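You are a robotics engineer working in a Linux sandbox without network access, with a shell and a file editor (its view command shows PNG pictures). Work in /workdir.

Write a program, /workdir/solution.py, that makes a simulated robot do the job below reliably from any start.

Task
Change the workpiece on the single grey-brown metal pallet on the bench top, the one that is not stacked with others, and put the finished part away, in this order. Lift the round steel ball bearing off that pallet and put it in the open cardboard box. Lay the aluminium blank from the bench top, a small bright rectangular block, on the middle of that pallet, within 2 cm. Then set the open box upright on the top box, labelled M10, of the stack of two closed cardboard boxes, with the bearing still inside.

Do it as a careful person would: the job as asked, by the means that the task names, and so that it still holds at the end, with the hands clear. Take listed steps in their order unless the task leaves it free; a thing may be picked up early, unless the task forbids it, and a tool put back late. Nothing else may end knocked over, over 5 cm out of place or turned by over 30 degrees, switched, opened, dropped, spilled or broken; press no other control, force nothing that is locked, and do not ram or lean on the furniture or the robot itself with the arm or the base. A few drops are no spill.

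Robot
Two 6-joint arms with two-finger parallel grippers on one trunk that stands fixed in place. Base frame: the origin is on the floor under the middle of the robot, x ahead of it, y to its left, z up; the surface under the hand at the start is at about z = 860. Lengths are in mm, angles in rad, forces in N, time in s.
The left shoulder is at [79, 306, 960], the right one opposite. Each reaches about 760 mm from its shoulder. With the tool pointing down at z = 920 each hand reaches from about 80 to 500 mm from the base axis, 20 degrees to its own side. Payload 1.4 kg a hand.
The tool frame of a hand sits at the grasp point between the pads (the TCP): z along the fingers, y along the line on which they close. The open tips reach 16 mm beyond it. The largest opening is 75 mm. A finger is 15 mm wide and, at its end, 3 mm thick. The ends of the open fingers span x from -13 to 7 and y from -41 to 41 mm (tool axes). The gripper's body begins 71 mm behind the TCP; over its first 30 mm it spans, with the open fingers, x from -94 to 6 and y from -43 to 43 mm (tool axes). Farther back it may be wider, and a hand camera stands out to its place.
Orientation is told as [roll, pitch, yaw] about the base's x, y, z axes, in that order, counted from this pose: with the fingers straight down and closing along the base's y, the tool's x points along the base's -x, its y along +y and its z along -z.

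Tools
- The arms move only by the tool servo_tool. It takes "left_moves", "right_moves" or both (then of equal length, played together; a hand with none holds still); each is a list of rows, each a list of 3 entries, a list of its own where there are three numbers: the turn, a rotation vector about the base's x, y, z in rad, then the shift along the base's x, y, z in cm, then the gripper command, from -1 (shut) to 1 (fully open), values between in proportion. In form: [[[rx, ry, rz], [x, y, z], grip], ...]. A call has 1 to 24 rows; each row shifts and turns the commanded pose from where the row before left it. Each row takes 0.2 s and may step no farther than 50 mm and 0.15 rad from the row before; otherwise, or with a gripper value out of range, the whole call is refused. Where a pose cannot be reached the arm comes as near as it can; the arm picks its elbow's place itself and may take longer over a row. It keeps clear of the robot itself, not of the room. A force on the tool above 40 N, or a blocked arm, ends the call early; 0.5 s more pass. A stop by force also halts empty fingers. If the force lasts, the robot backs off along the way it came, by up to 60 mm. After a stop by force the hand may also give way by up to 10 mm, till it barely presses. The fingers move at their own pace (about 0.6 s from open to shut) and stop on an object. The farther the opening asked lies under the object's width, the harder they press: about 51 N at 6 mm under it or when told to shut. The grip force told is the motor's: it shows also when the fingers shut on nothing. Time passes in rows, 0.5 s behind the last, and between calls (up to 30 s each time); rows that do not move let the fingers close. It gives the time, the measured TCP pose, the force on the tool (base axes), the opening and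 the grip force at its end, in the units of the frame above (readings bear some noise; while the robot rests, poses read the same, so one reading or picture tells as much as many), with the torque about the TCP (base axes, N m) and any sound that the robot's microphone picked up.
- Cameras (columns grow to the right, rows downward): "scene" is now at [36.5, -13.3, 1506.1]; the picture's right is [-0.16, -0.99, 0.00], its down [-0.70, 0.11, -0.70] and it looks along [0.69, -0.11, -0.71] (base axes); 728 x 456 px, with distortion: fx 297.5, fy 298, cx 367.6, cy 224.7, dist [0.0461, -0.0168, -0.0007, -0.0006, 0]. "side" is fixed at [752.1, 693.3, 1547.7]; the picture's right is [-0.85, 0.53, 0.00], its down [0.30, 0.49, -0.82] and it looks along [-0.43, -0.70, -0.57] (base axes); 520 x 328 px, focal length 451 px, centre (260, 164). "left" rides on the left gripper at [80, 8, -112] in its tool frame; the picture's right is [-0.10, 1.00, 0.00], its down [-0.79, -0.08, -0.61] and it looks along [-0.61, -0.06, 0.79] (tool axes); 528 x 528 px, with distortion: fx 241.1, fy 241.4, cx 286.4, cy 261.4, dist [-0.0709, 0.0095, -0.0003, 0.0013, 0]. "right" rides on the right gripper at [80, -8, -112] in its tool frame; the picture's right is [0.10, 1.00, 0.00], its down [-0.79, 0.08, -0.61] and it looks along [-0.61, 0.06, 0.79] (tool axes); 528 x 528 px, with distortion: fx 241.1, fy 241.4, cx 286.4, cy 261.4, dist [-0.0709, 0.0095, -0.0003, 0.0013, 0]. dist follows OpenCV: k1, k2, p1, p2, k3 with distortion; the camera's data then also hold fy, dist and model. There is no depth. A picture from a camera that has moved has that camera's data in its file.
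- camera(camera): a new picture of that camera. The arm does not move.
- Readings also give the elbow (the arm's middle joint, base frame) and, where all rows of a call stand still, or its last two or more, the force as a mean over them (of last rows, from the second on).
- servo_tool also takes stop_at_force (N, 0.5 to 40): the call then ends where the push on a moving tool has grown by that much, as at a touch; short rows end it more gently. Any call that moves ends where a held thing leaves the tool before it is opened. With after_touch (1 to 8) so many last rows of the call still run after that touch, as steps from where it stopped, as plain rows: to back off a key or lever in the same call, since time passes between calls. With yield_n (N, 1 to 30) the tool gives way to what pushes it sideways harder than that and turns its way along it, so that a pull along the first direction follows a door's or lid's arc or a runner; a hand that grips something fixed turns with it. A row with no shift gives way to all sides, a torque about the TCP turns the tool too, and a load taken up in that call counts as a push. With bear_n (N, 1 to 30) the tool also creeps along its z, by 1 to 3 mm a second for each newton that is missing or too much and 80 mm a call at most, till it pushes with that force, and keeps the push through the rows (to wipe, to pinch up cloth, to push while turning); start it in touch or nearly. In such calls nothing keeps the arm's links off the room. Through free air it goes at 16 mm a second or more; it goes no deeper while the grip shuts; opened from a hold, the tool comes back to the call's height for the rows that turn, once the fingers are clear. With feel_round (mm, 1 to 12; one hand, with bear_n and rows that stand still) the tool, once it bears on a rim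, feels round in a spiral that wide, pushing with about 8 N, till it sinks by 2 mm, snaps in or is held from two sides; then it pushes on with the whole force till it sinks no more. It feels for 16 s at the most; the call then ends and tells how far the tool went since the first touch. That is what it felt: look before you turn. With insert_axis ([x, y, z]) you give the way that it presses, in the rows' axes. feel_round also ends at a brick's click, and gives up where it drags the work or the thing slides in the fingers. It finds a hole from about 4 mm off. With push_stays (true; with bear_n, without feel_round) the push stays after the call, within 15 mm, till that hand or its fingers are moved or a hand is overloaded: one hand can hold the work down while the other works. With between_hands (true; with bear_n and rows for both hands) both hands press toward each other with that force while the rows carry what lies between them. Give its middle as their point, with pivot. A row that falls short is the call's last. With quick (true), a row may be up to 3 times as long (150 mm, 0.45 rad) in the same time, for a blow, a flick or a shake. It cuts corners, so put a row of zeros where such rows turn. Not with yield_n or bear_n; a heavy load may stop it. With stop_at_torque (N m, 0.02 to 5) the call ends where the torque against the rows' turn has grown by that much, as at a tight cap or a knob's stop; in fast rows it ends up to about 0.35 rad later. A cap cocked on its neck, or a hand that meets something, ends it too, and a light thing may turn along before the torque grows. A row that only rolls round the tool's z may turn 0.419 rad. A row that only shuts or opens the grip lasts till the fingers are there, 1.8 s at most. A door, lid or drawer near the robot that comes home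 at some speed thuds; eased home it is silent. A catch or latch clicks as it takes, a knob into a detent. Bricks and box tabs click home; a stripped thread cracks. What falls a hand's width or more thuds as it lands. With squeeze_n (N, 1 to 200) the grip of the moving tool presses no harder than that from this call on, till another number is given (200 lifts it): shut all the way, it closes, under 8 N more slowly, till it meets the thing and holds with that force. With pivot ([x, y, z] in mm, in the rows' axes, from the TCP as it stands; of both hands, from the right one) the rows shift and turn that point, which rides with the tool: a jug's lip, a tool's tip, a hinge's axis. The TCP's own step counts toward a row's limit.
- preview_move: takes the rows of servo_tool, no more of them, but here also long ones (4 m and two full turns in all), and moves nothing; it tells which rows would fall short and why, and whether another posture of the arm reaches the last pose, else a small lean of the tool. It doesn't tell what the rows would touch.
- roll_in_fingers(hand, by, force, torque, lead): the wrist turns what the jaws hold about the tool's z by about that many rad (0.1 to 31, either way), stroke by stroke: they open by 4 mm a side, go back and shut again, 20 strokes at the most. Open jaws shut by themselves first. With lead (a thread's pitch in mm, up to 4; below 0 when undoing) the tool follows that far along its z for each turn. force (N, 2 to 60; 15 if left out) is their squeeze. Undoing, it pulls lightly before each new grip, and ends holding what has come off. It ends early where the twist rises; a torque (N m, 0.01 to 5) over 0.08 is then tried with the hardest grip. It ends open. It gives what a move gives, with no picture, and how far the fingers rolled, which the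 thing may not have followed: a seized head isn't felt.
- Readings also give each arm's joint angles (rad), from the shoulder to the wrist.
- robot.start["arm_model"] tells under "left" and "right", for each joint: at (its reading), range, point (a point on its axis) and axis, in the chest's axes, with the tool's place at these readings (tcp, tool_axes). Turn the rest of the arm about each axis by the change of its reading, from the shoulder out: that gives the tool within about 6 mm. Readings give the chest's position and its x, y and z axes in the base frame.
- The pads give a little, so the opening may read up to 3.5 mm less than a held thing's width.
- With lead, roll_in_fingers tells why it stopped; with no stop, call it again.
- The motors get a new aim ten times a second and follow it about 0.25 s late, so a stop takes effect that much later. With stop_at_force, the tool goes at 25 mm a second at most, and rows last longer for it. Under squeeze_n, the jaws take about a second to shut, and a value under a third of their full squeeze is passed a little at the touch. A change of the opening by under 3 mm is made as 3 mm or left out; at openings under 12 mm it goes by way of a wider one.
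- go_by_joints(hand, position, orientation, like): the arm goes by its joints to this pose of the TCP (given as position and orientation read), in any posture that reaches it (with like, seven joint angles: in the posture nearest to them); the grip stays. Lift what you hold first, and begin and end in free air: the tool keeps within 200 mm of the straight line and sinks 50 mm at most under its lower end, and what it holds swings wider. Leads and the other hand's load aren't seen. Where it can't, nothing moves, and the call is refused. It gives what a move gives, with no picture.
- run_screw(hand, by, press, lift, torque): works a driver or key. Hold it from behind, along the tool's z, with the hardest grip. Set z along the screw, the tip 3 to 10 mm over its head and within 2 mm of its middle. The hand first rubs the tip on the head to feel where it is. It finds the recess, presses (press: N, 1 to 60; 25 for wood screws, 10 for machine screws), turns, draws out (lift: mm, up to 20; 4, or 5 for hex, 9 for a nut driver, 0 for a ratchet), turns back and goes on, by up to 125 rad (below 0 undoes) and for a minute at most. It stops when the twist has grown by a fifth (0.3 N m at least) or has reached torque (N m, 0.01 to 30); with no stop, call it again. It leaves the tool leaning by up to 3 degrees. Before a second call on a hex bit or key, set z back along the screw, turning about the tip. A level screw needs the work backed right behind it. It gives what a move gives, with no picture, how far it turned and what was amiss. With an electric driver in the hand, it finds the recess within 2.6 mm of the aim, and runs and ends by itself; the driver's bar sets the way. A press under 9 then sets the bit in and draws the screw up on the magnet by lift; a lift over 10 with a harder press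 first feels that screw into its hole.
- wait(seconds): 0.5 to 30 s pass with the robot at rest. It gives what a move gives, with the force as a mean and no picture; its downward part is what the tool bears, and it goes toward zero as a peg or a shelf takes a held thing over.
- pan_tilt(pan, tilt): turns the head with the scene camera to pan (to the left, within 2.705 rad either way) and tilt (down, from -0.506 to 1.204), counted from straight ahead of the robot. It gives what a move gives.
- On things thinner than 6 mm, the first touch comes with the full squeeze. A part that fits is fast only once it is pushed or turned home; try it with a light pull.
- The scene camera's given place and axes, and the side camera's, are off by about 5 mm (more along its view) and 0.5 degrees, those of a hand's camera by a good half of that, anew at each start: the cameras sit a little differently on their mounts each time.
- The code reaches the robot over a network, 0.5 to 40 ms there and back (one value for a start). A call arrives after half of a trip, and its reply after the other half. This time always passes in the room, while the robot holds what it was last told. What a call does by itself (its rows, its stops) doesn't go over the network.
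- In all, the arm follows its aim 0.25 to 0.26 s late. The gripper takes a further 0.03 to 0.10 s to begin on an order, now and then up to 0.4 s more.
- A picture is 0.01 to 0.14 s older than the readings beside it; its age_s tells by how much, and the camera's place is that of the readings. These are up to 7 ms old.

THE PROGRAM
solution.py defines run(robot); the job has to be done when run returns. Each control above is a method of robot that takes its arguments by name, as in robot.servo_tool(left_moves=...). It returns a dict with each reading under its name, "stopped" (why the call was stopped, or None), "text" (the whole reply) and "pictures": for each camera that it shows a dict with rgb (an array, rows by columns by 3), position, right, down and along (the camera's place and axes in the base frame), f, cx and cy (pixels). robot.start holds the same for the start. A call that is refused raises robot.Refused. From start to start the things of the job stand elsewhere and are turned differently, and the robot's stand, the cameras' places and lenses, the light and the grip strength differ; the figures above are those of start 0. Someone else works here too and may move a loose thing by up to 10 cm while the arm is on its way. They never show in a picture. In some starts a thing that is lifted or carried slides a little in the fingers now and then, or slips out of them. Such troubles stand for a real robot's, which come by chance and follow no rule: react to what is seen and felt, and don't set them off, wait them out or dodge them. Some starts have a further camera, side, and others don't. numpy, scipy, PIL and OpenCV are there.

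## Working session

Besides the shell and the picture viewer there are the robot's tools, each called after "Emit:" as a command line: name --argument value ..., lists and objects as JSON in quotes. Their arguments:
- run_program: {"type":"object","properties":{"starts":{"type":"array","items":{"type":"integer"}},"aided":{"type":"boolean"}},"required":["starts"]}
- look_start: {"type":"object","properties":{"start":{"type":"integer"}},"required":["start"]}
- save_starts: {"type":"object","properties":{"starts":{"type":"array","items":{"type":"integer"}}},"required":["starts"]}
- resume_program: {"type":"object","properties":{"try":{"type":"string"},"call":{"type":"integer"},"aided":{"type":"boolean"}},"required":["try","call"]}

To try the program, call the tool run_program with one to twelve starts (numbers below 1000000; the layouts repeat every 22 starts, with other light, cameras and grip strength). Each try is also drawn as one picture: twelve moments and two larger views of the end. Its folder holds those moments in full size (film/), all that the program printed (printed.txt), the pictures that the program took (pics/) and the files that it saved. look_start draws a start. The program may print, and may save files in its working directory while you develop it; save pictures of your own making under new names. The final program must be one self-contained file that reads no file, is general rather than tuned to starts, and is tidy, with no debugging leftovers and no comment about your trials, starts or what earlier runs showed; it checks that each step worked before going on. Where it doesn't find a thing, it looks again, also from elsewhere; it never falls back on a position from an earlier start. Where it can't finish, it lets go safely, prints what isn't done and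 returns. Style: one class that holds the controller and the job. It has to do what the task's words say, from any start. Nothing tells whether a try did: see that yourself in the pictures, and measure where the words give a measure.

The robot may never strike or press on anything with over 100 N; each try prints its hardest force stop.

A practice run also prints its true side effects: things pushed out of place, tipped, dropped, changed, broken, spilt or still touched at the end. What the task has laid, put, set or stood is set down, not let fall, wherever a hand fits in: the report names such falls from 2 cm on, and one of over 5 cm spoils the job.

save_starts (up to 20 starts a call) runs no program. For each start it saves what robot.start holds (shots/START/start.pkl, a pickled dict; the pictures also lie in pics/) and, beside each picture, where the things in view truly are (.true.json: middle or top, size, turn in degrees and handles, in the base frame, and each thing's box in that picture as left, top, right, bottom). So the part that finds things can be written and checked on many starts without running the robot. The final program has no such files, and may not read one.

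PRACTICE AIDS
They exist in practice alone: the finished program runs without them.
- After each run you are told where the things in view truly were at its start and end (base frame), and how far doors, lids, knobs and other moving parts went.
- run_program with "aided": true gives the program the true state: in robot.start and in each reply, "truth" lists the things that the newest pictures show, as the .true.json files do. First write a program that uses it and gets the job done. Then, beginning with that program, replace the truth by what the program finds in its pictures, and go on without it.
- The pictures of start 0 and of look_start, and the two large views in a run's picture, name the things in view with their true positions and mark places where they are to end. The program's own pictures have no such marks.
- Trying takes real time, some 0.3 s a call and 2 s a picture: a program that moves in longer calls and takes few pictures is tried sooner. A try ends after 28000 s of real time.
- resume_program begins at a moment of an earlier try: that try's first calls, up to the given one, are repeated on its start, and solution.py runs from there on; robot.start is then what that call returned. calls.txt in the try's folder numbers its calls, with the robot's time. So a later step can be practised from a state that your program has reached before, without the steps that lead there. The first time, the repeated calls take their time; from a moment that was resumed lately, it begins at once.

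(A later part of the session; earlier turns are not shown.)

```bash
cd /workdir/dev; sed -n 340,393p p2_see.py; cat p3_plan.py
```

```text
        if name == "bearing":
            angles, scores = np.zeros(1), [self.ring_score(view, top, rest[:3, :3])]
        else:
            light, warmth = self.bench_tone(view)
            light, warmth = top.light - light, top.warmth - warmth
            colour = {"pallet": np.minimum(warmth - 0.1, 0.7 - warmth) / 0.08,
                      "blank": np.minimum(light / 0.15, (0.3 - warmth) / 0.1)}.get(name, (warmth - 0.6) / 0.1)
            colour = (np.clip(colour, -1, 1) * top.shown * (tilt_of(rest) < TIPPED)).astype(np.float32)
            angles = np.linspace(0, np.pi if np.ptp(corners[:, 2]) < 1 else 2 * np.pi, 45, endpoint=False)
            sight = top.points.mean((0, 1)) - self.camera_pose(view)[:3, 3]
            flatten = np.c_[np.eye(2), -sight[:2] / sight[2]]
            scores = self.outline_scores(top, corners - face, flatten @ turn(2, angles), colour)
        score, angle = np.max(scores, 0), angles[np.argmax(scores, 0)]
        found = []
        for _ in range(4):
            cell = np.unravel_index(score.argmax(), score.shape)
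            found.append((score[cell], pose(top.points[cell] - face, turn(2, angle[cell])) @ rest))
            cv2.circle(score, (int(cell[1]), int(cell[0])), int(20 / top.scale), -9, -1)
        return found

    @staticmethod
    def outline_scores(top, corners, mappings, colour):
        """For each mapping of a face into a top view, how well its outline and colour suit each place there."""
        gx, gy = (np.dstack([cv2.Sobel(tone, cv2.CV_32F, dx, 1 - dx) for tone in (top.light, top.warmth)]) / 8
                  for dx in (0, 1))
        power = (gx ** 2 + gy ** 2).sum(2) + (0.012 * top.scale) ** 2
        lines = [cv2.GaussianBlur(part.sum(2) / power * top.shown, (0, 0), 1.0) for part in (gx ** 2 - gy ** 2, 2 * gx * gy)]
        rim = edge_samples(loop(corners), top.scale / 2)
        reach = int(np.abs(mappings @ corners.T).max() / top.scale) + 6
        scores = []
        for mapping in mappings:
            points, pieces = rim[:, 0] @ mapping.T, rim[:, 1] @ mapping.T
            cells = np.round(points / top.scale).astype(int) + reach
            double = 2 * np.arctan2(pieces[:, 1], pieces[:, 0]) + np.pi
            kernels = np.zeros((3, 2 * reach + 1, 2 * reach + 1), np.float32)
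            np.add.at(kernels[0], tuple(cells.T), np.cos(double) / len(cells))
            np.add.at(kernels[1], tuple(cells.T), np.sin(double) / len(cells))
            cv2.fillConvexPoly(kernels[2], cv2.convexHull(cells[:, ::-1].astype(np.int32)), 1)
            around = cv2.dilate(kernels[2], np.ones((9, 9), np.uint8)) - kernels[2]
            kernels[2] = 0.3 * kernels[2] / kernels[2].sum() - 0.15 * around / around.sum()
            scores.append(sum(cv2.filter2D(image, -1, kernel) for image, kernel in zip(lines + [colour], kernels)))
        return scores

    def ring_score(self, view, top, axes):
        """How much each place of a top view looks like the middle of the bearing's dark seal, turned to these axes."""
        eye = self.camera_pose(view)
        facing = top.shown & (unit(eye[:3, 3] - top.points) @ axes[:, 2] > 0.25)
        score, middles = np.zeros(facing.shape), top.points[facing]
        for way in at_height(circle(1.0, 12), 0) @ axes.T:
            inner, seal, outer = (
                ndimage.map_coordinates(view.tones[..., 0].T, self.project(view, eye, middles + radius * way).T, order=1)
                for radius in (SEAL_RADII[0] - 2, np.mean(SEAL_RADII), SEAL_RADII[1] + 2))
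            score[facing] += np.clip([inner - seal, outer - seal], -0.12, 0.12).mean(0) / 0.12 / 12
        return score

    # ------------------------------------------------------------------ planning

    def joint_margin(self, hand, tools):
        """How far the joints stay from their limits and the arm from full stretch."""
        joints = self.joints_for(hand, tools) - self.errors[hand + " joints"]
        return np.minimum((joints - JOINT_LOW) * JOINT_WEIGHT, JOINT_HIGH - joints).min(-1)

    def clearance(self, hand, tools, opening, things, floor=None):
        """The least distance of hand and arm from the things; the fingers may come down on floor."""
        points = outward(tools, hand_points(opening))
        if floor is not None:
            points[..., 2] = np.maximum(points[..., 2], floor + 18)
        middles, radii = self.arm_balls(hand, tools)
        points = np.concatenate([points, middles], -2)
        nearest = points[..., 2] - BENCH
        for name, frame in things.items():
            nearest = np.minimum(nearest, distance_to(name, frame, points))
        return (nearest - np.r_[np.zeros(points.shape[-2] - len(radii)), radii]).min(-1)

    def load_room(self, hand, tools, things):
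        """The least distance of the held thing from the things."""
        points = outward(tools @ self.held[hand].grip, BODIES[self.held[hand].name])
        return np.min([distance_to(name, frame, points).min(-1) for name, frame in things.items()], 0)

    def easiest(self, hand, options, cost, opening, things, floor=None):
        """Of options, each a run of tool poses, the best one's number and its ease (1 is ample, 0 none)."""
        ease = np.minimum(self.joint_margin(hand, options).min(1) / 0.18, 1)
        order = np.argsort(cost - ease)
        order = order[ease[order] > 0]
        best, best_ease, best_worth = None, -1.0, -np.inf
        for first in range(0, min(len(order), 240), 16):
            batch = order[first:first + 16]
            if ease[batch[0]] - cost[batch[0]] <= best_worth:
                break
            room = self.clearance(hand, options[batch], opening, things, floor).min(1)
            for number, value in zip(batch, np.minimum(ease[batch], (room - 3) / 14)):
                if value > 0 and value - cost[number] > best_worth:
                    best, best_ease, best_worth = number, value, value - cost[number]
        return best, best_ease

    @staticmethod
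    def without(things, *names):
        return {name: frame for name, frame in things.items() if name not in names}

    def plan_pick(self, hand, name, things, tilt_wanted):
        """How to take the bearing or the blank with the fingertips: a pose above it and one at it."""
        thing = things[name]
        headings = np.arange(0, 360, 10) * DEG if name == "bearing" else yaw_of(thing) + np.arange(4) * np.pi / 2
        heading, tilt, lean = combinations(headings, np.arange(0, 46, 4) * DEG, np.array([0, 8, 16]) * DEG)
        axes = tool_axes(heading, tilt)
        place = thing[:3, 3] - axes @ PINCH
        place[:, 2] = thing[2, 3] + TIP_GAP[name] - (axes @ TIP)[:, 2]
        at = pose(place, axes)
        above = backed_off(at, 70.0, 70 * lean, lean)
        lengthwise = (name == "blank") & (np.abs(np.sin(heading - yaw_of(thing))) > 0.5)
        cost = (0.9 * np.abs(tilt - tilt_wanted) + 0.3 * lean + 0.45 * lengthwise
                + 0.08 * np.abs(inverse(hand, at)[:, 5]))
        best = SimpleNamespace(ease=-1.0, worth=-np.inf)
        for wide in set(lengthwise):
            chosen = np.flatnonzero(lengthwise == wide)
            width = SIZES[name][0 if wide else 1]
            opening = min(width + 24, FULL_OPENING)
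            options = np.stack([above, backed_off(at, 35.0, 35 * lean, lean / 2), at], 1)[chosen]
            number, ease = self.easiest(hand, options, cost[chosen], opening, self.without(things, name), thing[2, 3])
            if number is not None and ease - cost[chosen[number]] > best.worth:
                k = chosen[number]
                best = SimpleNamespace(above=above[k], at=at[k], width=width, opening=opening, tilt=tilt[k],
                                       ease=ease, worth=ease - cost[k])
        return best

    def plan_lay(self, hand, name, things, spots, spot_cost, rise, grip=None):
        """How to lay a small thing on one of the spots; grip is its pose in the tool, if held already."""
        tilts = np.arange(0, 42, 4) * DEG
        if grip is not None:
            level = np.arctan2(-grip[0, 2], -grip[2, 2])
            tilts = level + np.arange(-24, 25, 4) * DEG
            tilts = tilts[tilts > -10 * DEG]
        toward = spots[0] - arm_base(hand)
        headings = np.arctan2(toward[1], toward[0]) + np.arange(-96, 97, 8) * DEG
        spot, heading, tilt, lean = combinations(np.arange(len(spots)), headings, tilts, np.array([0, 8, 16]) * DEG)
        axes = tool_axes(heading, tilt)
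        middle, lowest = PINCH, TIP[None]
        if grip is not None:
            middle = outward(grip, [(0, 0, SIZES[name][2] / 2)])[0]
            lowest = np.r_[lowest, outward(grip, BODIES[name])]
        place = spots[spot] - axes @ middle
        place[:, 2] = spots[spot, 2] - (axes @ lowest.T)[:, 2].min(1)
        at = pose(place, axes)
        above = backed_off(at, rise, 0.0, lean)
        cost = spot_cost[spot] + 0.3 * lean + 0.08 * np.abs(inverse(hand, at)[:, 5])
        cost += 0.4 * np.abs(tilt - 22 * DEG) if grip is None else 1.5 * np.abs(tilt - level)
        options = np.stack([above, backed_off(at, rise / 2, 0.0, lean / 2), at], 1)
        k, ease = self.easiest(hand, options, cost, SIZES[name][1] + 10, self.without(things, name), spots[0, 2])
        if k is None:
            return SimpleNamespace(ease=-1.0)
        return SimpleNamespace(above=above[k], at=at[k], tilt=tilt[k], ease=ease)

    def plan_into_box(self, hand, things, grip=None):
        x, y = combinations(np.arange(-36, 37, 12), np.arange(-24, 25, 12))
        spots = outward(things["box"], np.c_[x, y, np.full(len(x), WALL)])
        return self.plan_lay(hand, "bearing", things, spots, np.hypot(x, y) / 200, SIZES["box"][2] + 18.0, grip)

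    def plan_onto_pallet(self, hand, things, grip=None):
        spots = outward(things["pallet"], [(0, 0, SIZES["pallet"][2])])
        return self.plan_lay(hand, "blank", self.without(things, "bearing"), spots, np.zeros(1), 35.0, grip)

    def plan_aside(self, hand, things, grip=None):
        """How to lay the blank on bare bench top within easy reach, away from the gap between pallet and stack."""
        x, y = combinations(np.arange(300, 701, 20), np.arange(-600, 201, 20))
        spots = np.c_[x, y, np.full(len(x), BENCH)]
        from_gap = np.linalg.norm(spots - (things["pallet"] + things["lower box"])[:3, 3] / 2, axis=1)
        free = (self.bench_margin(spots) > 50) & (from_gap > 280)
        for name, frame in self.without(things, "blank").items():
            free &= distance_to(name, frame, spots) > 70
        stretch = np.maximum(np.linalg.norm((spots - arm_base(hand))[:, :2], axis=1) - 470, 0)
        cost = (np.linalg.norm(spots - things["blank"][:3, 3], axis=1) / 500 + stretch / 100)[free]
        nearest = np.argsort(cost)[:8]
        if not len(nearest):
            return SimpleNamespace(ease=-1.0)
        return self.plan_lay(hand, "blank", things, spots[free][nearest], cost[nearest], 60.0, grip)

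    def plan_lift(self, hand, way):
        """A way up with the held thing, bent in from the bench's edge as far as there is room."""
        held, tool = self.held[hand], self.true_pose(hand)
        x, y = combinations(np.arange(-60, 61, 15), np.arange(-60, 61, 15))
        shifts = pose(np.c_[x, y, np.zeros(len(x))])
        first = line(raised(tool, 10.0), way[0], 3)
        options = np.stack([pose(share * shifts[:, :3, 3]) @ stage
                            for share, stage in zip((0, 0.5, 1, 1), [*first, way[-1]])], 1)
        margin = self.bench_margin((options[:, 2:] @ held.grip)[..., :3, 3]).min(1)
        others = self.without(self.things, held.name)
        rooms = self.load_room(hand, options, others)
        cost = np.maximum(SAFE_MARGIN - margin, 0) / 40 + np.hypot(x, y) / 300
        cost += np.maximum(np.minimum(rooms[len(x) // 2], 15) - rooms, 0).max(1) / 4
        number, _ = self.easiest(hand, options, cost, self.width(hand), others, held.home[2, 3])
        return way if number is None or cost[number] >= cost[len(x) // 2] else list(options[number])

    def plan_topple(self, hand, things):
        """Tool poses by which the shut fingertips come down behind the tipped bearing and push it over."""
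        thing = things["bearing"]
        middle = outward(thing, [(0, 0, SIZES["bearing"][2] / 2)])[0]
        middle[2] = foot_of("bearing", thing) + PUSH_HEIGHT
        facing = unit(thing[:3, 2] * (1, 1, 0)) * np.copysign(1, thing[2, 2])
        sides = (1, -1) if tilt_of(thing) > 75 * DEG else (1,)
        side, heading, tilt = combinations(sides, np.arange(-90, 136, 15) * DEG, np.arange(0, 41, 8) * DEG)
        axes = tool_axes(heading, tilt)
        pushes = [pose(middle + along * side[:, None] * facing - axes @ TIP, axes) for along in np.linspace(-48, 20, 9)]
        options = np.stack([raised(pushes[0], 50.0), *pushes, raised(pushes[-1], 50.0)], 1)
        cost = 0.5 * np.abs(tilt - 16 * DEG) + 0.15 * np.abs(inverse(hand, pushes[0])[:, 5])
        k, ease = self.easiest(hand, options, cost, 0.0, self.without(things, "bearing"), middle[2] - 7)
        return SimpleNamespace(way=None if k is None else options[k, [0, 1, -2, -1]], ease=ease)

    def plan_bearing(self, things):
        """The way the right hand takes the bearing into the box, or first pushes it flat."""
        drop = self.plan_into_box("right", things)
        if drop.ease <= 0:
            return drop
        if self.tipped("bearing"):
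            plan = self.plan_topple("right", things)
        else:
            plan = self.plan_pick("right", "bearing", things, drop.tilt)
        plan.ease = min(plan.ease, drop.ease)
        return plan

    def plan_blank(self, things, planner=None):
        """The way the right hand takes the blank onto the pallet, or to where another planner lays it."""
        lay = (planner or self.plan_onto_pallet)("right", things)
        return self.plan_pick("right", "blank", things, lay.tilt) if lay.ease > 0 else lay

    @staticmethod
    def wall_grips(offsets, depths):
        """Tool poses in the box's frame that pinch a wall, leaning along it, and how awkward each is."""
        length, width, height = SIZES["box"]
        quarter, side, offset, depth, tilt = combinations(np.arange(4), (-1, 1), offsets, depths, np.arange(16, 69, 4) * DEG)
        across = np.where(quarter % 2, length, width) / 2 - WALL / 2
        along = np.where(quarter % 2, width, length) / 2
        place = np.einsum("nij,jn->ni", turn(2, quarter * np.pi / 2), [offset * along, side * across, height - depth])
        cost = 0.12 * (quarter % 2) + 0.6 * np.abs(offset) + 0.015 * (GRIP_DEPTH - depth) + 0.4 * np.maximum(tilt - 36 * DEG, 0)
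        return pose(place, tool_axes(quarter * np.pi / 2, tilt)), cost

    def plan_grips(self, hand, things, offsets=(0.0,), depths=(GRIP_DEPTH,)):
        """The wall grips with which a hand can take the box where it stands, the best first."""
        grips, cost = self.wall_grips(offsets, depths)
        at = things["box"] @ grips
        picks = np.stack([backed_off(at, 62.0, 35.0), backed_off(at, 30.0, 15.0), raised(at, 20.0), at], 1)
        ease = np.minimum(self.joint_margin(hand, picks).min(1) / 0.18, 1)
        for k in np.flatnonzero(ease > 0):
            room = self.clearance(hand, picks[k], WALL_OPENING, self.without(things, "bearing")).min()
            ease[k] = min(ease[k], (room - 3) / 14)
        return [SimpleNamespace(hand=hand, grip=grips[k], ease=ease[k], cost=cost[k])
                for k in np.argsort(cost - ease) if ease[k] > 0]

    def plan_box(self, takes, things, goals, goal_cost):
        """By which of these ways to take the box it is best set at one of the goals."""
        best = SimpleNamespace(ease=-1.0, worth=-np.inf)
        for take in takes:
            if take.ease - take.cost > best.worth:
                goal, ease = self.plan_set(take.hand, things, goals, goal_cost, take.grip)
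                ease = min(ease, take.ease)
                worth = -np.inf if goal is None else ease - take.cost - goal_cost[goal]
                if worth > best.worth and self.carry_way(take.hand, things, take.grip, goals[goal]):
                    best = SimpleNamespace(hand=take.hand, grip=take.grip, goal=goals[goal], ease=ease, worth=worth)
        return best

    def plan_set(self, hand, things, goals, goal_cost, grip):
        """At which of the goals the box, held so, is set down and left most easily."""
        at = goals @ grip
        over = raised(at, CARRY_GAP if goals[0, 2, 3] > BENCH + 20 else 15.0)
        options = np.stack([backed_off(at, 50.0, 45.0), over, at], 1)
        return self.easiest(hand, options, goal_cost, WALL_OPENING, self.without(things, "box", "bearing"))

    @staticmethod
    def stack_goals(things):
        """Poses of the box on the top box; square on it is best."""
        angle = np.arange(0, 360, 7.5) * DEG
        goals = things["top box"] @ pose((0, 0, SIZES["top box"][2]), turn(2, angle))
        return goals, 0.25 * np.abs(np.sin(angle))

    def plan_stacking(self, things):
        return self.plan_box(self.plan_grips("left", things), things, *self.stack_goals(things))

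    def free_places(self, things):
        """Poses of the box on bare bench top, well off the other things."""
        x, y, angle = combinations(np.arange(400, 701, 12), np.arange(-150, 201, 12), np.arange(0, 180, 15) * DEG)
        places = pose(np.c_[x, y, np.full(len(x), BENCH)], turn(2, angle))
        x, y = combinations(np.linspace(-0.5, 0.5, 11), np.linspace(-0.5, 0.5, 9))
        foot = outward(places, np.c_[x * SIZES["box"][0], y * SIZES["box"][1], np.full(len(x), 8.0)])
        free = self.bench_margin(foot).min(1) > 12
        for name, frame in self.without(things, "box", *self.contents()).items():
            level = foot[free] * (1, 1, 0) + (0, 0, frame[2, 3] + 5)
            free[free] = distance_to(name, frame, level).min(1) > 22
        return places[free]

    def ease_of(self, things, steps, floor=0.0):
        """The ease of the hardest of these steps; anything under floor is as good as none."""
        planners = {BEARING_STEP: self.plan_bearing, BLANK_STEP: self.plan_blank, BOX_STEP: self.plan_stacking}
        ease = 1.0
        for step in steps:
            if ease > floor:
                ease = min(ease, planners[step](things).ease)
        return max(ease, 0.0)

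    def plan_shift(self, things, steps, at_least):
        """How to move the box to a place on the bench where these steps have at least this ease."""
        places = self.free_places(things)
        takes = {hand: self.plan_grips(hand, things, (0.0, -0.25, -0.45, -0.65), (GRIP_DEPTH, 14.0))[:24] for hand in SIDES}
        right, left = (places[:, :2, 3] - arm_base(hand)[:2] for hand in ("right", "left"))
        askew = np.abs(np.sin(yaw_of(places) - np.arctan2(left[:, 1], left[:, 0])))
        guess = (np.maximum(np.linalg.norm(right, axis=1) - 535, 0) / 50 + np.maximum(np.linalg.norm(left, axis=1) - 600, 0) / 80
                 + 0.25 * askew + np.linalg.norm(places[:, :3, 3] - things["box"][:3, 3], axis=1) / 600)
        best, best_worth = None, at_least
        for number in range(min(len(places), 60)):
            k = guess.argmin()
            close = np.linalg.norm(places[:, :3, 3] - places[k, :3, 3], axis=1) < 25
            guess[close] += 0.25 * np.cos(yaw_of(places[close]) - yaw_of(places[k])) ** 2
            guess[k] = np.inf
            there = self.ease_of({**things, "box": places[k]}, steps, best_worth)
            if there <= best_worth:
                continue
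            goals = places[k] @ pose((0, 0, 0), turn(2, [0, np.pi]))
            swing = 0.1 * (1 - np.cos(yaw_of(goals) - yaw_of(things["box"])))
            for hand in SIDES:
                plan = self.plan_box(takes[hand], things, goals, swing)
                plan.worth = min(there, 0.5 * plan.worth + 0.65, plan.ease + 0.2)
                if plan.ease > 0.1 and plan.worth > best_worth:
                    best, best_worth = plan, plan.worth
            if best_worth > 0.95 - number / 150:
                break
        return best

    def carry_way(self, hand, things, grip, goal):
        """Tool poses that take the box, upright, from where it is to just over the goal; None if there are none."""
        start, others = things["box"], self.without(things, "box", *self.contents())
        home = unit((arm_base(hand) - start[:3, 3]) * (1, 1, 0))
        aside = np.cross(home, (0, 0, 1))
        best, best_worth = None, 0.0
        for gap in (CARRY_GAP,) if goal[2, 3] > BENCH + 20 else (20.0, 60.0):
            end = raised(goal, gap)
            first = raised(start, max(BENCH + 20 - start[2, 3], 0))
            for share, nearer, across in zip(*combinations((0, 1, 2, 4), (0, 30, 60, 100, 150), (0, -30, 30, -60, 60))):
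                via = line(first, end, 5)[share]
                via[:3, 3] += nearer * home + across * aside
                via[2, 3] = max(end[2, 3], first[2, 3])
                overhang = max(70 - self.bench_margin(via[:3, 3]), 0)
                cost = gap / 200 + (nearer + abs(across)) / 1000 + overhang / 200
                if 1 - cost <= best_worth:
                    continue
                boxes = np.r_[line(first, via, 8), line(via, end, 8)]
                ease = min(self.joint_margin(hand, boxes @ grip).min() / 0.12, 1)
                if ease - cost <= best_worth:
                    continue
                points = outward(boxes, BODIES["box"])
                rooms = np.min([distance_to(name, frame, points).min(1) for name, frame in others.items()], 0)
                rooms = np.minimum(rooms, self.clearance(hand, boxes @ grip, WALL, others))
                ease = min(ease, 1 - self.lack_of_room(boxes, rooms, 28.0) / 30)
                if rooms.min() > min(rooms[0] - 1, 4) and ease - cost > best_worth:
                    best, best_worth = [first @ grip, via @ grip, end @ grip], ease - cost
        return best

    @staticmethod
    def lack_of_room(way, rooms, ample):
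        """By how much a way stays nearer to things than ample, though it has left its ends."""
        from_ends = np.linalg.norm(way[:, None, :3, 3] - way[[0, -1], :3, 3], axis=2)
        return (np.minimum((rooms[[0, -1]] + 0.15 * from_ends).min(1), ample) - rooms).max()

    def plan_peer(self, hand, spot, swing, slant):
        """A tool pose from which the hand's camera sees a spot, swung off the arm's line and slanted off the plumb."""
        toward = spot - arm_base(hand)
        heading = np.arctan2(toward[1], toward[0]) + swing
        distance, tilt, off_axis = combinations(np.arange(220, 401, 30.0), np.arange(16, 49, 4) * DEG, (0, 15 * DEG))
        axes, sight = tool_axes(heading, tilt), tool_axes(heading, tilt + off_axis)[:, :, 2]
        tools = pose(spot - distance[:, None] * sight - axes @ HAND_CAMERA, axes)
        cost = 2 * np.abs(tilt + off_axis - slant) - off_axis
        number, _ = self.easiest(hand, tools[:, None], cost, FULL_OPENING, self.things)
        return LOOKOUTS[hand] if number is None else tools[number]

    def route(self, hand, goal):
        """Tool poses along a way by the joints to the goal that keeps off the things."""
        start = self.true_pose(hand)
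        a, b = inverse(hand, start), inverse(hand, goal)
        held = self.held[hand]
        things = self.without(self.things, held.name) if held else self.things
        lifted = [backed_off(line(start, goal, 5)[k], up, back, lean * DEG)
                  for up in (25.0, 60.0, 110.0, 170.0) for k in (0, 1, 2, 3, 4)
                  for back, lean in ((0.0, 0), (30.0, 10), (80.0, 20))]
        vias = np.r_[[(a + b) / 2], inverse(hand, np.array(lifted))[self.joint_margin(hand, np.array(lifted)) > 0.03]]
        share = np.linspace(0, 1, 12)[:, None]
        ways = forward(hand, np.concatenate([a + share * (vias - a)[:, None],
                                             vias[:, None] + share[1:] * (b - vias)[:, None]], 1))[3]
        lengths = np.linalg.norm(np.diff(ways[..., :3, 3], axis=1), axis=2).sum(1)
        best, best_lack = None, np.inf
        for way in ways[np.argsort(lengths)]:
            rooms = self.clearance(hand, way, self.width(hand), things)
            if held:
                margins = self.bench_margin((way @ held.grip)[:, :3, 3])
                lack = max(self.lack_of_room(way, np.minimum(rooms, self.load_room(hand, way, things)), 22.0),
                           self.lack_of_room(way, margins, SAFE_MARGIN) / 3)
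            else:
                lack = max(self.lack_of_room(way, rooms, 40.0),
                           self.lack_of_room(way, (way[:, 2, 3] - BENCH) / 2, 65.0) * 2 - 10)
            if lack < best_lack:
                best, best_lack = way, lack
            if lack < 3:
                break
        return list(best[1:-1]) + [goal]
```

```bash
cd /workdir/dev; cat p4_look.py p5_job.py
```

```text
    # ------------------------------------------------------------------ looking

    def support_of(self, name, frame=None):
        """What a thing rests on, by its known pose or by this one; None if on nothing."""
        frame = self.things.get(name) if frame is None else frame
        if frame is None:
            return None
        for support, height in self.resting_heights(name).items():
            if abs(foot_of(name, frame) - height) < 8:
                if support not in self.things:
                    return support
                local = inward(self.things[support], frame[None, :3, 3])[0]
                if np.all(np.abs(local[:2]) < np.array(SIZES[support][:2]) / 2):
                    return support
        return None

    def resting_heights(self, name):
        """What a thing may rest on, with the height of its foot there."""
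        if name == "top box":
            return {"stack": BENCH + SIZES["lower box"][2]}
        supports = {"bearing": ("box", "pallet"), "blank": ("box", "pallet"), "box": ("top box",)}.get(name, ())
        heights = {support: self.things[support][2, 3] + (WALL if support == "box" else SIZES[support][2])
                   for support in supports if support in self.things}
        return {**heights, "bench": BENCH}

    def confirm(self, view):
        """Fit the known things to a picture; the names of those that it shows where they were expected."""
        eye = self.camera_pose(view)
        names = [name for name in self.things if len(self.visible_edges(view, eye, self.things, [name])[0]) > 4]
        while names:
            found = self.fit(view, names)
            if not found:
                break
            poor = [name for name in names if found.share[name] < GOOD_FIT]
            if not poor:
                self.accept(found)
                return {name for name in names if found.length[name] > 30}
            worst = min(found.share[name] for name in poor)
            names = [name for name in names if name not in poor or found.share[name] > worst + 0.15]
        return set()

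    def search(self, view, name, attitudes, area, others):
        """Scored poses of a thing in these attitudes, on whatever it may rest and clear of others, the best first."""
        found = []
        for support, foot in self.resting_heights(name).items():
            region = (self.things[support][:2, 3], (300, 300)) if support in self.things and name != "box" else area
            for axes in attitudes:
                rest = pose((0, 0, foot - foot_of(name, pose(axes=axes))), axes)
                for score, frame in self.candidates(view, name, rest, region, others):
                    body = outward(frame, BODIES[name])
                    free = all(distance_to(other, place, body).min() > -9 for other, place in others.items())
                    distance = min(np.linalg.norm(frame[:3, 3] - arm_base(hand)) for hand in SIDES)
                    if free and distance < FARTHEST and self.support_of(name, frame) == support:
                        found.append((score, frame))
        return sorted(found, key=lambda entry: -entry[0])[:12]

    def adopt(self, view, name, found):
        """Take a thing to be at the one of the scored poses that fits best; if none fits, nothing changes."""
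        things, covariance = dict(self.things), self.covariance.copy()
        best, best_fit, best_worth = None, None, LEAST_WORTH[name]
        for score, frame in found:
            if score + 1 > best_worth:
                self.suppose(name, frame)
                fit = self.fit(view, [name])
                if fit and fit.share[name] > GOOD_FIT and score + fit.share[name] > best_worth:
                    best, best_fit, best_worth = frame, fit, score + fit.share[name]
        self.things, self.covariance = things, covariance
        if best is not None:
            contents = self.contents() if name == "box" else {}
            self.suppose(name, best)
            self.accept(best_fit)
            for inside, place in contents.items():
                self.suppose(inside, self.things["box"] @ place)
        return best is not None

    def find(self, view, name, seen):
        """Search a picture for a thing; a hand also searches ahead of its fingers for the parts tipped."""
        others = {other: self.things[other] for other in seen}
        found = self.search(view, name, [np.eye(3)], WORK_AREA, others)
        if name in TIPPED_AXES and view.camera in SIDES:
            tool = self.true_pose(view.camera)
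            ahead = tool[:2, 3] + tool[:2, 2] * (BENCH - tool[2, 3]) / tool[2, 2]
            found += self.search(view, name, TIPPED_AXES[name], (ahead, (400, 400)), others)
        return self.adopt(view, name, found)

    def tipped(self, name):
        return name in self.things and tilt_of(self.things[name]) > TIPPED

    def contents(self):
        """The things in the open box, with their poses in it."""
        return {name: np.linalg.inv(self.things["box"]) @ frame
                for name, frame in self.things.items() if self.support_of(name) == "box"}

    def find_lower_box(self, view):
        """The lower box lies under the top box, turned as the picture shows best."""
        def merit(frame):
            self.suppose("lower box", frame, 4.0, 8 * DEG)
            found = self.fit(view, ["lower box"])
            return found.merit if found else -np.inf
        under = raised(self.things["top box"], -SIZES["lower box"][2])
        turned = under @ pose((0, 0, 0), turn(2, np.arange(0, 180, 15) * DEG))
        self.suppose("lower box", max(turned, key=merit), 4.0, 8 * DEG)
        self.confirm(view)

    def allow_slide(self, view, hand):
        """Take the held thing to have slid only where that suits the picture clearly better."""
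        covariance = self.covariance.copy()
        firm = self.fit(view, [self.held[hand].name])
        self.slacken(hand, SLIDE)
        loose = self.fit(view, [self.held[hand].name])
        if firm and (not loose or loose.merit < firm.merit + CLEAR_GAIN):
            self.covariance = covariance

    def look(self, camera, *wanted):
        """Refine what is known from a new picture and search it for wanted things; the names of all seen."""
        view = self.view = self.take_view(camera)
        carried = {held.name: hand for hand, held in self.held.items() if held}
        for name in self.without(self.things, *carried):
            self.loosen(name, np.multiply(RESTLESS, 1 if name in wanted else 0.3))
        for hand in carried.values():
            self.allow_slide(view, hand)
        seen = self.confirm(view)
        for name in wanted:
            if name not in seen and name not in carried and self.find(view, name, seen):
                seen |= {name} | self.confirm(view)
        for name, hand in carried.items():
            if name in seen:
                self.held[hand].grip = np.linalg.inv(self.true_pose(hand)) @ self.things[name]
            else:
                self.carry_along(hand)
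        return seen

    def survey(self):
        """Find all things anew with the head, and look from elsewhere for what is missing; True if all are found."""
        for name, frame in list(self.things.items()):
            self.suppose(name, frame, 5.0, 2 * DEG)
        missing = [name for name in SIZES if name != "lower box" and not self.tipped(name)]
        for number, (pan, tilt) in enumerate(HEAD_VIEWS):
            self.readings.update(self.robot.pan_tilt(pan=pan, tilt=tilt))
            missing = self.still_missing("scene", missing)
            if "top box" in self.things and "lower box" not in self.things:
                self.find_lower_box(self.view)
            if not number:
                self.chart_bench(self.view)
            if not missing:
                return True
        for hand in ("right", "left"):
            for tool in self.viewpoints(hand):
                self.travel(hand, tool)
                missing = self.still_missing(hand, missing)
                if not missing:
                    break
            self.park(hand)
            if not missing:
                return True
        self.things = self.without(self.things, *missing)
        print("Cannot find the " + " or the ".join(missing))
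        return False

    def viewpoints(self, hand):
        """Tool poses for looks over the bench, into the open box, and from several sides between box and pallet."""
        yield LOOKOUTS[hand]
        if "box" in self.things:
            yield self.plan_peer(hand, raised(self.things["box"], SIZES["box"][2])[:3, 3], 0.0, 0.0)
            if "pallet" in self.things:
                gap = (self.things["box"] + self.things["pallet"])[:3, 3] / 2
                for swing, slant in ((-55, 45), (0, 25), (45, 45)):
                    yield self.plan_peer(hand, gap, swing * SIDES[hand] * DEG, slant * DEG)

    def still_missing(self, camera, names):
        """Look for these things; those that are neither seen nor known to be hidden by the open box."""
        seen = self.look(camera, *names)
        return [name for name in names
                if name not in seen and self.support_of(name) != "box" and name != self.support_of("box")]

    def chart_bench(self, view):
        """Note for each place how far it is from the bench's edge and from clutter; stains and shadows don't count."""
        top = self.top_view(view, BENCH, WORK_AREA, 4.0)
        slope = np.hypot(*(cv2.Sobel(top.light, cv2.CV_32F, dx, 1 - dx) for dx in (0, 1))) / 8 / top.scale
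        known = self.hidden(top.points.reshape(-1, 3) + (0, 0, 1), self.camera_pose(view), self.things)
        from_known = ndimage.distance_transform_edt(~known.reshape(slope.shape)) * top.scale
        odd = (slope > 0.012) | (np.abs(top.warmth - self.bench_tone(view)[1]) > 0.3) | ~top.shown
        patches, count = ndimage.label(odd & (from_known > 12), np.ones((3, 3)))
        clutter = (np.bincount(patches.ravel()) > 30) & (ndimage.maximum(from_known, patches, range(count + 1)) > 55)
        patches, _ = ndimage.label((patches == 0) | ~clutter[patches])
        top.margin = ndimage.distance_transform_edt(patches == np.bincount(patches[patches > 0]).argmax()) * top.scale
        self.chart = top

    def bench_margin(self, points):
        """How far points lie inside the bare bench top."""
        cells = np.round((points[..., :2] - self.chart.points[0, 0, :2]) / self.chart.scale).astype(int)
        cells = np.clip(cells, 0, np.array(self.chart.margin.shape) - 1)
        return self.chart.margin[cells[..., 0], cells[..., 1]]

    def gauge(self, hand):
        """Learn the errors of an arm and its camera from a look over the bench from high up."""
        for part in ("joints", "drift", "mount"):
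            self.forget(f"{hand} {part}", FIRST_SPREAD[part])
        self.travel(hand, LOOKOUTS[hand])
        if not any(len(self.look(hand)) > 2 for _ in range(3)):
            raise Setback(f"the {hand} hand's camera doesn't make out the things")
        self.gauged.add(hand)

    # ------------------------------------------------------------------ moving

    def servo(self, hand, steps):
        """Play steps, each a shift and a turn, with the grip as it was last set."""
        grip = 2 * self.opening[hand] / FULL_OPENING - 1
        for first in range(0, len(steps), 24):
            part = np.array(steps[first:first + 24])
            rows = [[step[3:].tolist(), (step[:3] / 10).tolist(), grip] for step in part]
            self.readings.update(self.robot.servo_tool(**{hand + "_moves": rows}))
            travelled = np.linalg.norm(part * (1, 1, 1, 150, 150, 150), axis=1).sum()
            self.loosen(hand + " drift", np.multiply(DRIFT, np.sqrt(0.03 + travelled / 200)))
            if self.held[hand]:
                self.carry_along(hand)
            if self.readings["stopped"]:
                raise Setback(f"the {hand} hand was stopped: {self.readings['stopped']}")

    def move(self, hand, way, pace):
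        """Take the tool through these poses, by at most pace mm to a row."""
        reads = [self.read_pose(hand)] + [self.reading_for(hand, tool) for tool in way]
        steps = []
        for start, end in zip(reads, reads[1:]):
            step = difference(start, end)
            count = int(max(np.linalg.norm(step[:3]), 300 * np.linalg.norm(step[3:])) / pace) + 1
            steps += [step / count] * count
        self.servo(hand, steps)

    def settle(self, hand, target, tolerance=2.0):
        """Make up for what the soft joints leave undone."""
        for number in range(4):
            miss = difference(self.true_pose(hand), target)
            off = max(np.linalg.norm(miss[:3]), 90 * np.linalg.norm(miss[3:]))
            if off < tolerance or number == 3:
                break
            self.move(hand, [target], SLOW)
        if off > 14:
            raise Setback(f"the {hand} hand stays {off:.0f} mm off its aim")

    def reach(self, hand, target, tolerance=2.0):
        self.move(hand, [target], SLOW)
        self.settle(hand, target, tolerance)

    def travel(self, hand, goal):
        self.move(hand, self.route(hand, goal), STEADY if self.held[hand] else BRISK)
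        self.settle(hand, goal, 6.0)

    def set_opening(self, hand, opening):
        self.opening[hand] = min(opening, FULL_OPENING)
        self.servo(hand, [np.zeros(6)])

    def width(self, hand):
        return self.readings[hand + "_gripper_width"]

    def withdraw(self, hand):
        """Leave the work by the way that was noted on going in."""
        way, self.way_out[hand] = self.way_out[hand], []
        if way:
            self.move(hand, way, SLOW)
            self.settle(hand, way[-1], 7.0)

    def park(self, hand):
        self.withdraw(hand)
        if np.linalg.norm(difference(self.read_pose(hand), PARKS[hand])[:3]) > 40:
            self.move(hand, self.route(hand, PARKS[hand]), BRISK)

    def lower_till_rest(self, hand, expected, deepest):
        """Sink in small steps till the tool no longer follows; above the expected height, make sure of it."""
        heights = [self.true_pose(hand)[2, 3]]
        while heights[-1] > deepest:
            self.servo(hand, [np.array([0, 0, -3.0, 0, 0, 0])])
            heights.append(self.true_pose(hand)[2, 3])
            steps = 2 if heights[-1] < expected + 5 else 4
            if len(heights) > steps and heights[-1 - steps] - heights[-1] < 1.1 * steps:
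                return True
        return False

    # ------------------------------------------------------------------ handling things

    def watch(self, hand, name):
        """Look at a thing with a hand's camera; it has to be about where it was thought to be."""
        before = self.things[name]
        if name not in self.look(hand, name):
            self.gauged.discard(hand)
            raise Setback(f"the {hand} hand doesn't see the {name}")
        change = difference(before, self.things[name])
        turned = tilt_of(self.things[name]) if name == "bearing" else np.linalg.norm(change[3:])
        if np.linalg.norm(change[:3]) > 22 or turned > 12 * DEG:
            raise Setback(f"the {name} isn't where it was")

    def approach(self, hand, name, stages):
        """Go through tool poses that are meant for a thing as it is known now, and look again at each."""
        stages = np.linalg.inv(self.things[name]) @ np.array(stages)
        self.travel(hand, self.things[name] @ stages[0])
        self.watch(hand, name)
        for number, stage in enumerate(stages):
            self.way_out[hand] = list(self.things[name] @ stages[:number][::-1])
            for _ in range(3):
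                if near(self.true_pose(hand), self.things[name] @ stage, 3.5, 2 * DEG):
                    break
                self.reach(hand, self.things[name] @ stage)
                self.watch(hand, name)

    def grasp(self, hand, name, width):
        """Shut the fingers on a thing and note how it sits in them."""
        self.set_opening(hand, 0.0)
        if not max(width - 5, 0.8) < self.width(hand) < width + 4:
            self.set_opening(hand, width + 25)
            raise Setback(f"the fingers didn't shut on the {name}")
        contents = self.contents() if name == "box" else {}
        self.things = self.without(self.things, *contents)
        self.held[hand] = SimpleNamespace(
            name=name, width=self.width(hand), contents=contents, home=self.things[name],
            grip=np.linalg.inv(self.true_pose(hand)) @ self.things[name])

    def holds(self, hand):
        return self.width(hand) > 0.35 * self.held[hand].width

    def check_hold(self, hand, *wanted):
        """See that the hand still holds its thing, and how; the head helps with the box."""
        name = self.held[hand].name
        seen = self.look(hand)
        if name == "box":
            seen |= self.look("scene", *wanted)
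        if not self.holds(hand) or (name == "box" and name not in seen):
            raise Setback(f"the {name} isn't in the hand as it was")

    def release(self, hand):
        """Open the fingers; what they held is taken to rest on what is under it."""
        held, self.held[hand] = self.held[hand], None
        self.set_opening(hand, {"box": WALL_OPENING, "bearing": held.width + 13}.get(held.name, FULL_OPENING))
        frame = levelled(self.things[held.name])
        for support, foot in self.resting_heights(held.name).items():
            self.suppose(held.name, raised(frame, foot - frame[2, 3]), 5.0, 3 * DEG)
            if self.support_of(held.name) == support:
                break
        for name, place in held.contents.items():
            self.suppose(name, self.things[held.name] @ place, 5.0, 3 * DEG)

    def set_down(self, hand, frame, foot):
        """Bring the held thing to this pose, lower it till it rests at the height foot, let go and withdraw."""
        held = self.held[hand]
        target = frame @ np.linalg.inv(held.grip)
        lowest = np.r_[outward(frame, BODIES[held.name]), outward(target, [TIP])][:, 2].min()
        target = raised(target, foot - lowest)
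        self.reach(hand, raised(target, 18.0))
        self.move(hand, [raised(target, 6.0)], SLOW)
        if not self.lower_till_rest(hand, target[2, 3], target[2, 3] - 14):
            raise Setback(f"the {held.name} finds no rest where it should")
        self.release(hand)
        self.fallen.discard(held.name)
        if held.name == "box":
            self.way_out[hand] = [backed_off(target, 25.0, 12.0), backed_off(target, 55.0, 45.0)]
        self.withdraw(hand)

    def pick(self, name, plan):
        """Take the bearing or the blank with the right hand and lift it clear."""
        if plan.ease <= 0:
            raise Setback(f"the {name} cannot be reached")
        self.set_opening("right", plan.opening)
        self.approach("right", name, line(plan.above, plan.at, 3))
        self.grasp("right", name, plan.width)
        self.way_out["right"] = self.plan_lift("right", self.way_out["right"])
        self.withdraw("right")
        self.check_hold("right")

    def topple(self, plan):
        """Push the tipped bearing over; it has to be found anew then."""
        if plan.ease <= 0:
            raise Setback("the tipped bearing cannot be reached")
        above, behind, beyond, clear = plan.way
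        self.set_opening("right", 0.0)
        self.travel("right", above)
        self.look("right")
        del self.things["bearing"]
        self.way_out["right"] = [above]
        self.reach("right", behind)
        self.way_out["right"] = [clear]
        self.move("right", [beyond], SLOW)

    def lay(self, onto, planner):
        """Lay what the right hand holds on the bench, on the pallet or in the box, and see that it is there."""
        held, mark = self.held["right"], "box" if onto == "box" else "pallet"
        for _ in range(3):
            grip = held.grip
            plan = planner("right", self.things, grip)
            if plan.ease <= 0:
                raise Setback(f"the {onto} cannot be reached with the {held.name}")
            spot = np.linalg.inv(self.things[mark]) @ plan.at @ grip
            self.approach("right", mark, [plan.above])
            if near(grip, held.grip, 4.0, 6 * DEG):
                break
        self.way_out["right"] = [self.true_pose("right")]
        self.set_down("right", self.things[mark] @ spot, self.resting_heights(held.name)[onto])
        self.check_rest("right", held.name, onto)

    def check_rest(self, hand, name, support):
        """See that a thing rests on its support; where it isn't seen, it has to be found anew."""
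        if name not in self.look(hand, name):
            self.things = self.without(self.things, name)
        if self.support_of(name) != support:
            raise Setback(f"the {name} isn't seen to rest on the {support}")

    def carry_box(self, hand, onto, goal):
        """Carry the held box to the goal, which is given in the frame of what it is to stand on, and set it down."""
        for leg in range(5):
            self.check_hold(hand, *{onto} & set(self.things))
            frame = self.things.get(onto, np.eye(4)) @ goal
            if leg and near(self.things["box"], raised(frame, 25.0), 15.0, 5 * DEG):
                return self.set_down(hand, frame, frame[2, 3])
            way = self.carry_way(hand, self.things, np.linalg.inv(self.held[hand].grip), frame)
            if not way:
                break
            if way[1][2, 3] > way[0][2, 3] + 60:
                way.pop()
            self.move(hand, way, STEADY)
            self.settle(hand, way[-1], 5.0)
        raise Setback("there is no free way for the box")

    def move_box(self, plan, onto):
        """Take the open box by a wall and set it down upright, on the bench or on the top box."""
        if plan.ease <= 0:
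            raise Setback(f"the box cannot be taken to the {onto}")
        hand, contents = plan.hand, self.contents()
        goal = np.linalg.inv(self.things.get(onto, np.eye(4))) @ plan.goal
        at = self.things["box"] @ plan.grip
        self.set_opening(hand, WALL_OPENING)
        self.approach(hand, "box", [backed_off(at, 62.0, 35.0), at])
        self.grasp(hand, "box", WALL)
        self.way_out[hand] = []
        lifted = raised(self.true_pose(hand), 20.0)
        self.move(hand, [lifted], SLOW)
        self.settle(hand, lifted, 6.0)
        self.carry_box(hand, onto, goal)
        self.check_rest(hand, "box", onto)
        if contents:
            self.things = self.without(self.things, *set(contents) - self.look(hand, *contents))

    def put_back(self, hand):
        """Set the held thing down where it was taken from."""
        held = self.held[hand]
        self.withdraw(hand)
        if held.name == "box":
            return self.carry_box(hand, "bench", held.home)
        self.way_out[hand] = [backed_off(held.home @ np.linalg.inv(held.grip), 70.0, 15.0)]
        self.travel(hand, self.way_out[hand][0])
        self.set_down(hand, held.home, held.home[2, 3])

    def free_hand(self, hand):
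        """Put back what the hand still holds, or else let it down where it is, and get clear."""
        if self.held[hand] and self.holds(hand):
            try:
                self.put_back(hand)
            except Setback as setback:
                print("Setback:", setback)
        held = self.held[hand]
        if held:
            if self.holds(hand):
                self.lower_till_rest(hand, BENCH, BENCH)
            held.contents = {}
            self.release(hand)
            back, lean = combinations((25.0, 0.0, 45.0), (0, 10 * DEG))
            ways = backed_off(self.true_pose(hand), 50.0, back, lean)
            number, _ = self.easiest(hand, ways[:, None], lean, self.width(hand), self.things)
            self.way_out[hand] = [ways[number or 0]]
            if held.name != "box":
                self.fallen.add(held.name)
                del self.things[held.name]
        self.withdraw(hand)

    # ------------------------------------------------------------------ the job

    def open_steps(self):
        """The steps that aren't done, in their order."""
        placed = self.support_of("blank") == "pallet" and "blank" not in self.fallen and np.linalg.norm(
            (self.things["blank"] - self.things["pallet"])[:2, 3]) < 11
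        done = {BEARING_STEP: self.support_of("bearing") == "box", BLANK_STEP: placed,
                BOX_STEP: self.support_of("box") == "top box"}
        return [step for step in done if not done[step]]

    def make_room(self, steps):
        """Where the open box stands badly for these steps, move it, or first the blank that is in its way."""
        ease = self.ease_of(self.things, steps)
        if ease > max(0.75 - 0.25 * self.shifts, 0):
            return False
        shift = self.plan_shift(self.things, steps, ease + 0.1)
        ease = shift.worth if shift else ease
        if ease < 0.7 and BEARING_STEP in steps and self.support_of("blank") == "bench":
            aside = self.plan_blank(self.things, self.plan_aside)
            rest = [step for step in steps if step != BLANK_STEP]
            if aside.ease > 0.3 and self.plan_shift(self.without(self.things, "blank"), rest, ease + 0.15):
                self.pick("blank", aside)
                self.lay("bench", self.plan_aside)
                return True
        if shift:
            self.move_box(shift, "bench")
            self.shifts += 1
        return bool(shift)

    def work(self):
        """Look over the bench and do the next step; True when there is no more to be done."""
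        found = any(self.survey() for _ in range(3))
        steps = self.open_steps()
        if not found or not steps:
            return True
        for hand in [hand for hand in SIDES if hand not in self.gauged]:
            self.gauge(hand)
            self.park(hand)
        if self.make_room(steps):
            return False
        if steps[0] != BEARING_STEP and "bearing" in self.fallen:
            # It fell into the box; where the hand fits in, it is taken up and set down properly.
            self.fallen.remove("bearing")
            if not self.tipped("bearing") and self.plan_bearing(self.things).ease > 0.2:
                steps.insert(0, BEARING_STEP)
        if steps[0] == BEARING_STEP and self.tipped("bearing"):
            self.topple(self.plan_bearing(self.things))
        elif steps[0] == BEARING_STEP:
            self.pick("bearing", self.plan_bearing(self.things))
            self.lay("box", self.plan_into_box)
        elif steps[0] == BLANK_STEP:
            self.pick("blank", self.plan_blank(self.things))
            self.lay("pallet", self.plan_onto_pallet)
        else:
            self.move_box(self.plan_stacking(self.things), "top box")
        return False

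    def run(self):
        for hand in SIDES:
            tool = self.read_pose(hand)
            self.way_out[hand] = [raised(tool, max(BENCH + 140 - tool[2, 3], 0)), PARKS[hand]]
        for left in reversed(range(ROUNDS)):
            try:
                for hand in SIDES:
                    self.free_hand(hand)
                    self.park(hand)
                if not left or self.work():
                    break
            except (Setback, self.robot.Refused) as setback:
                print("Setback:", setback)
        steps = self.open_steps()
        print("Not done: " + ", ".join(steps) if steps else "The job is done.")


def run(robot):
    PalletChange(robot).run()
```

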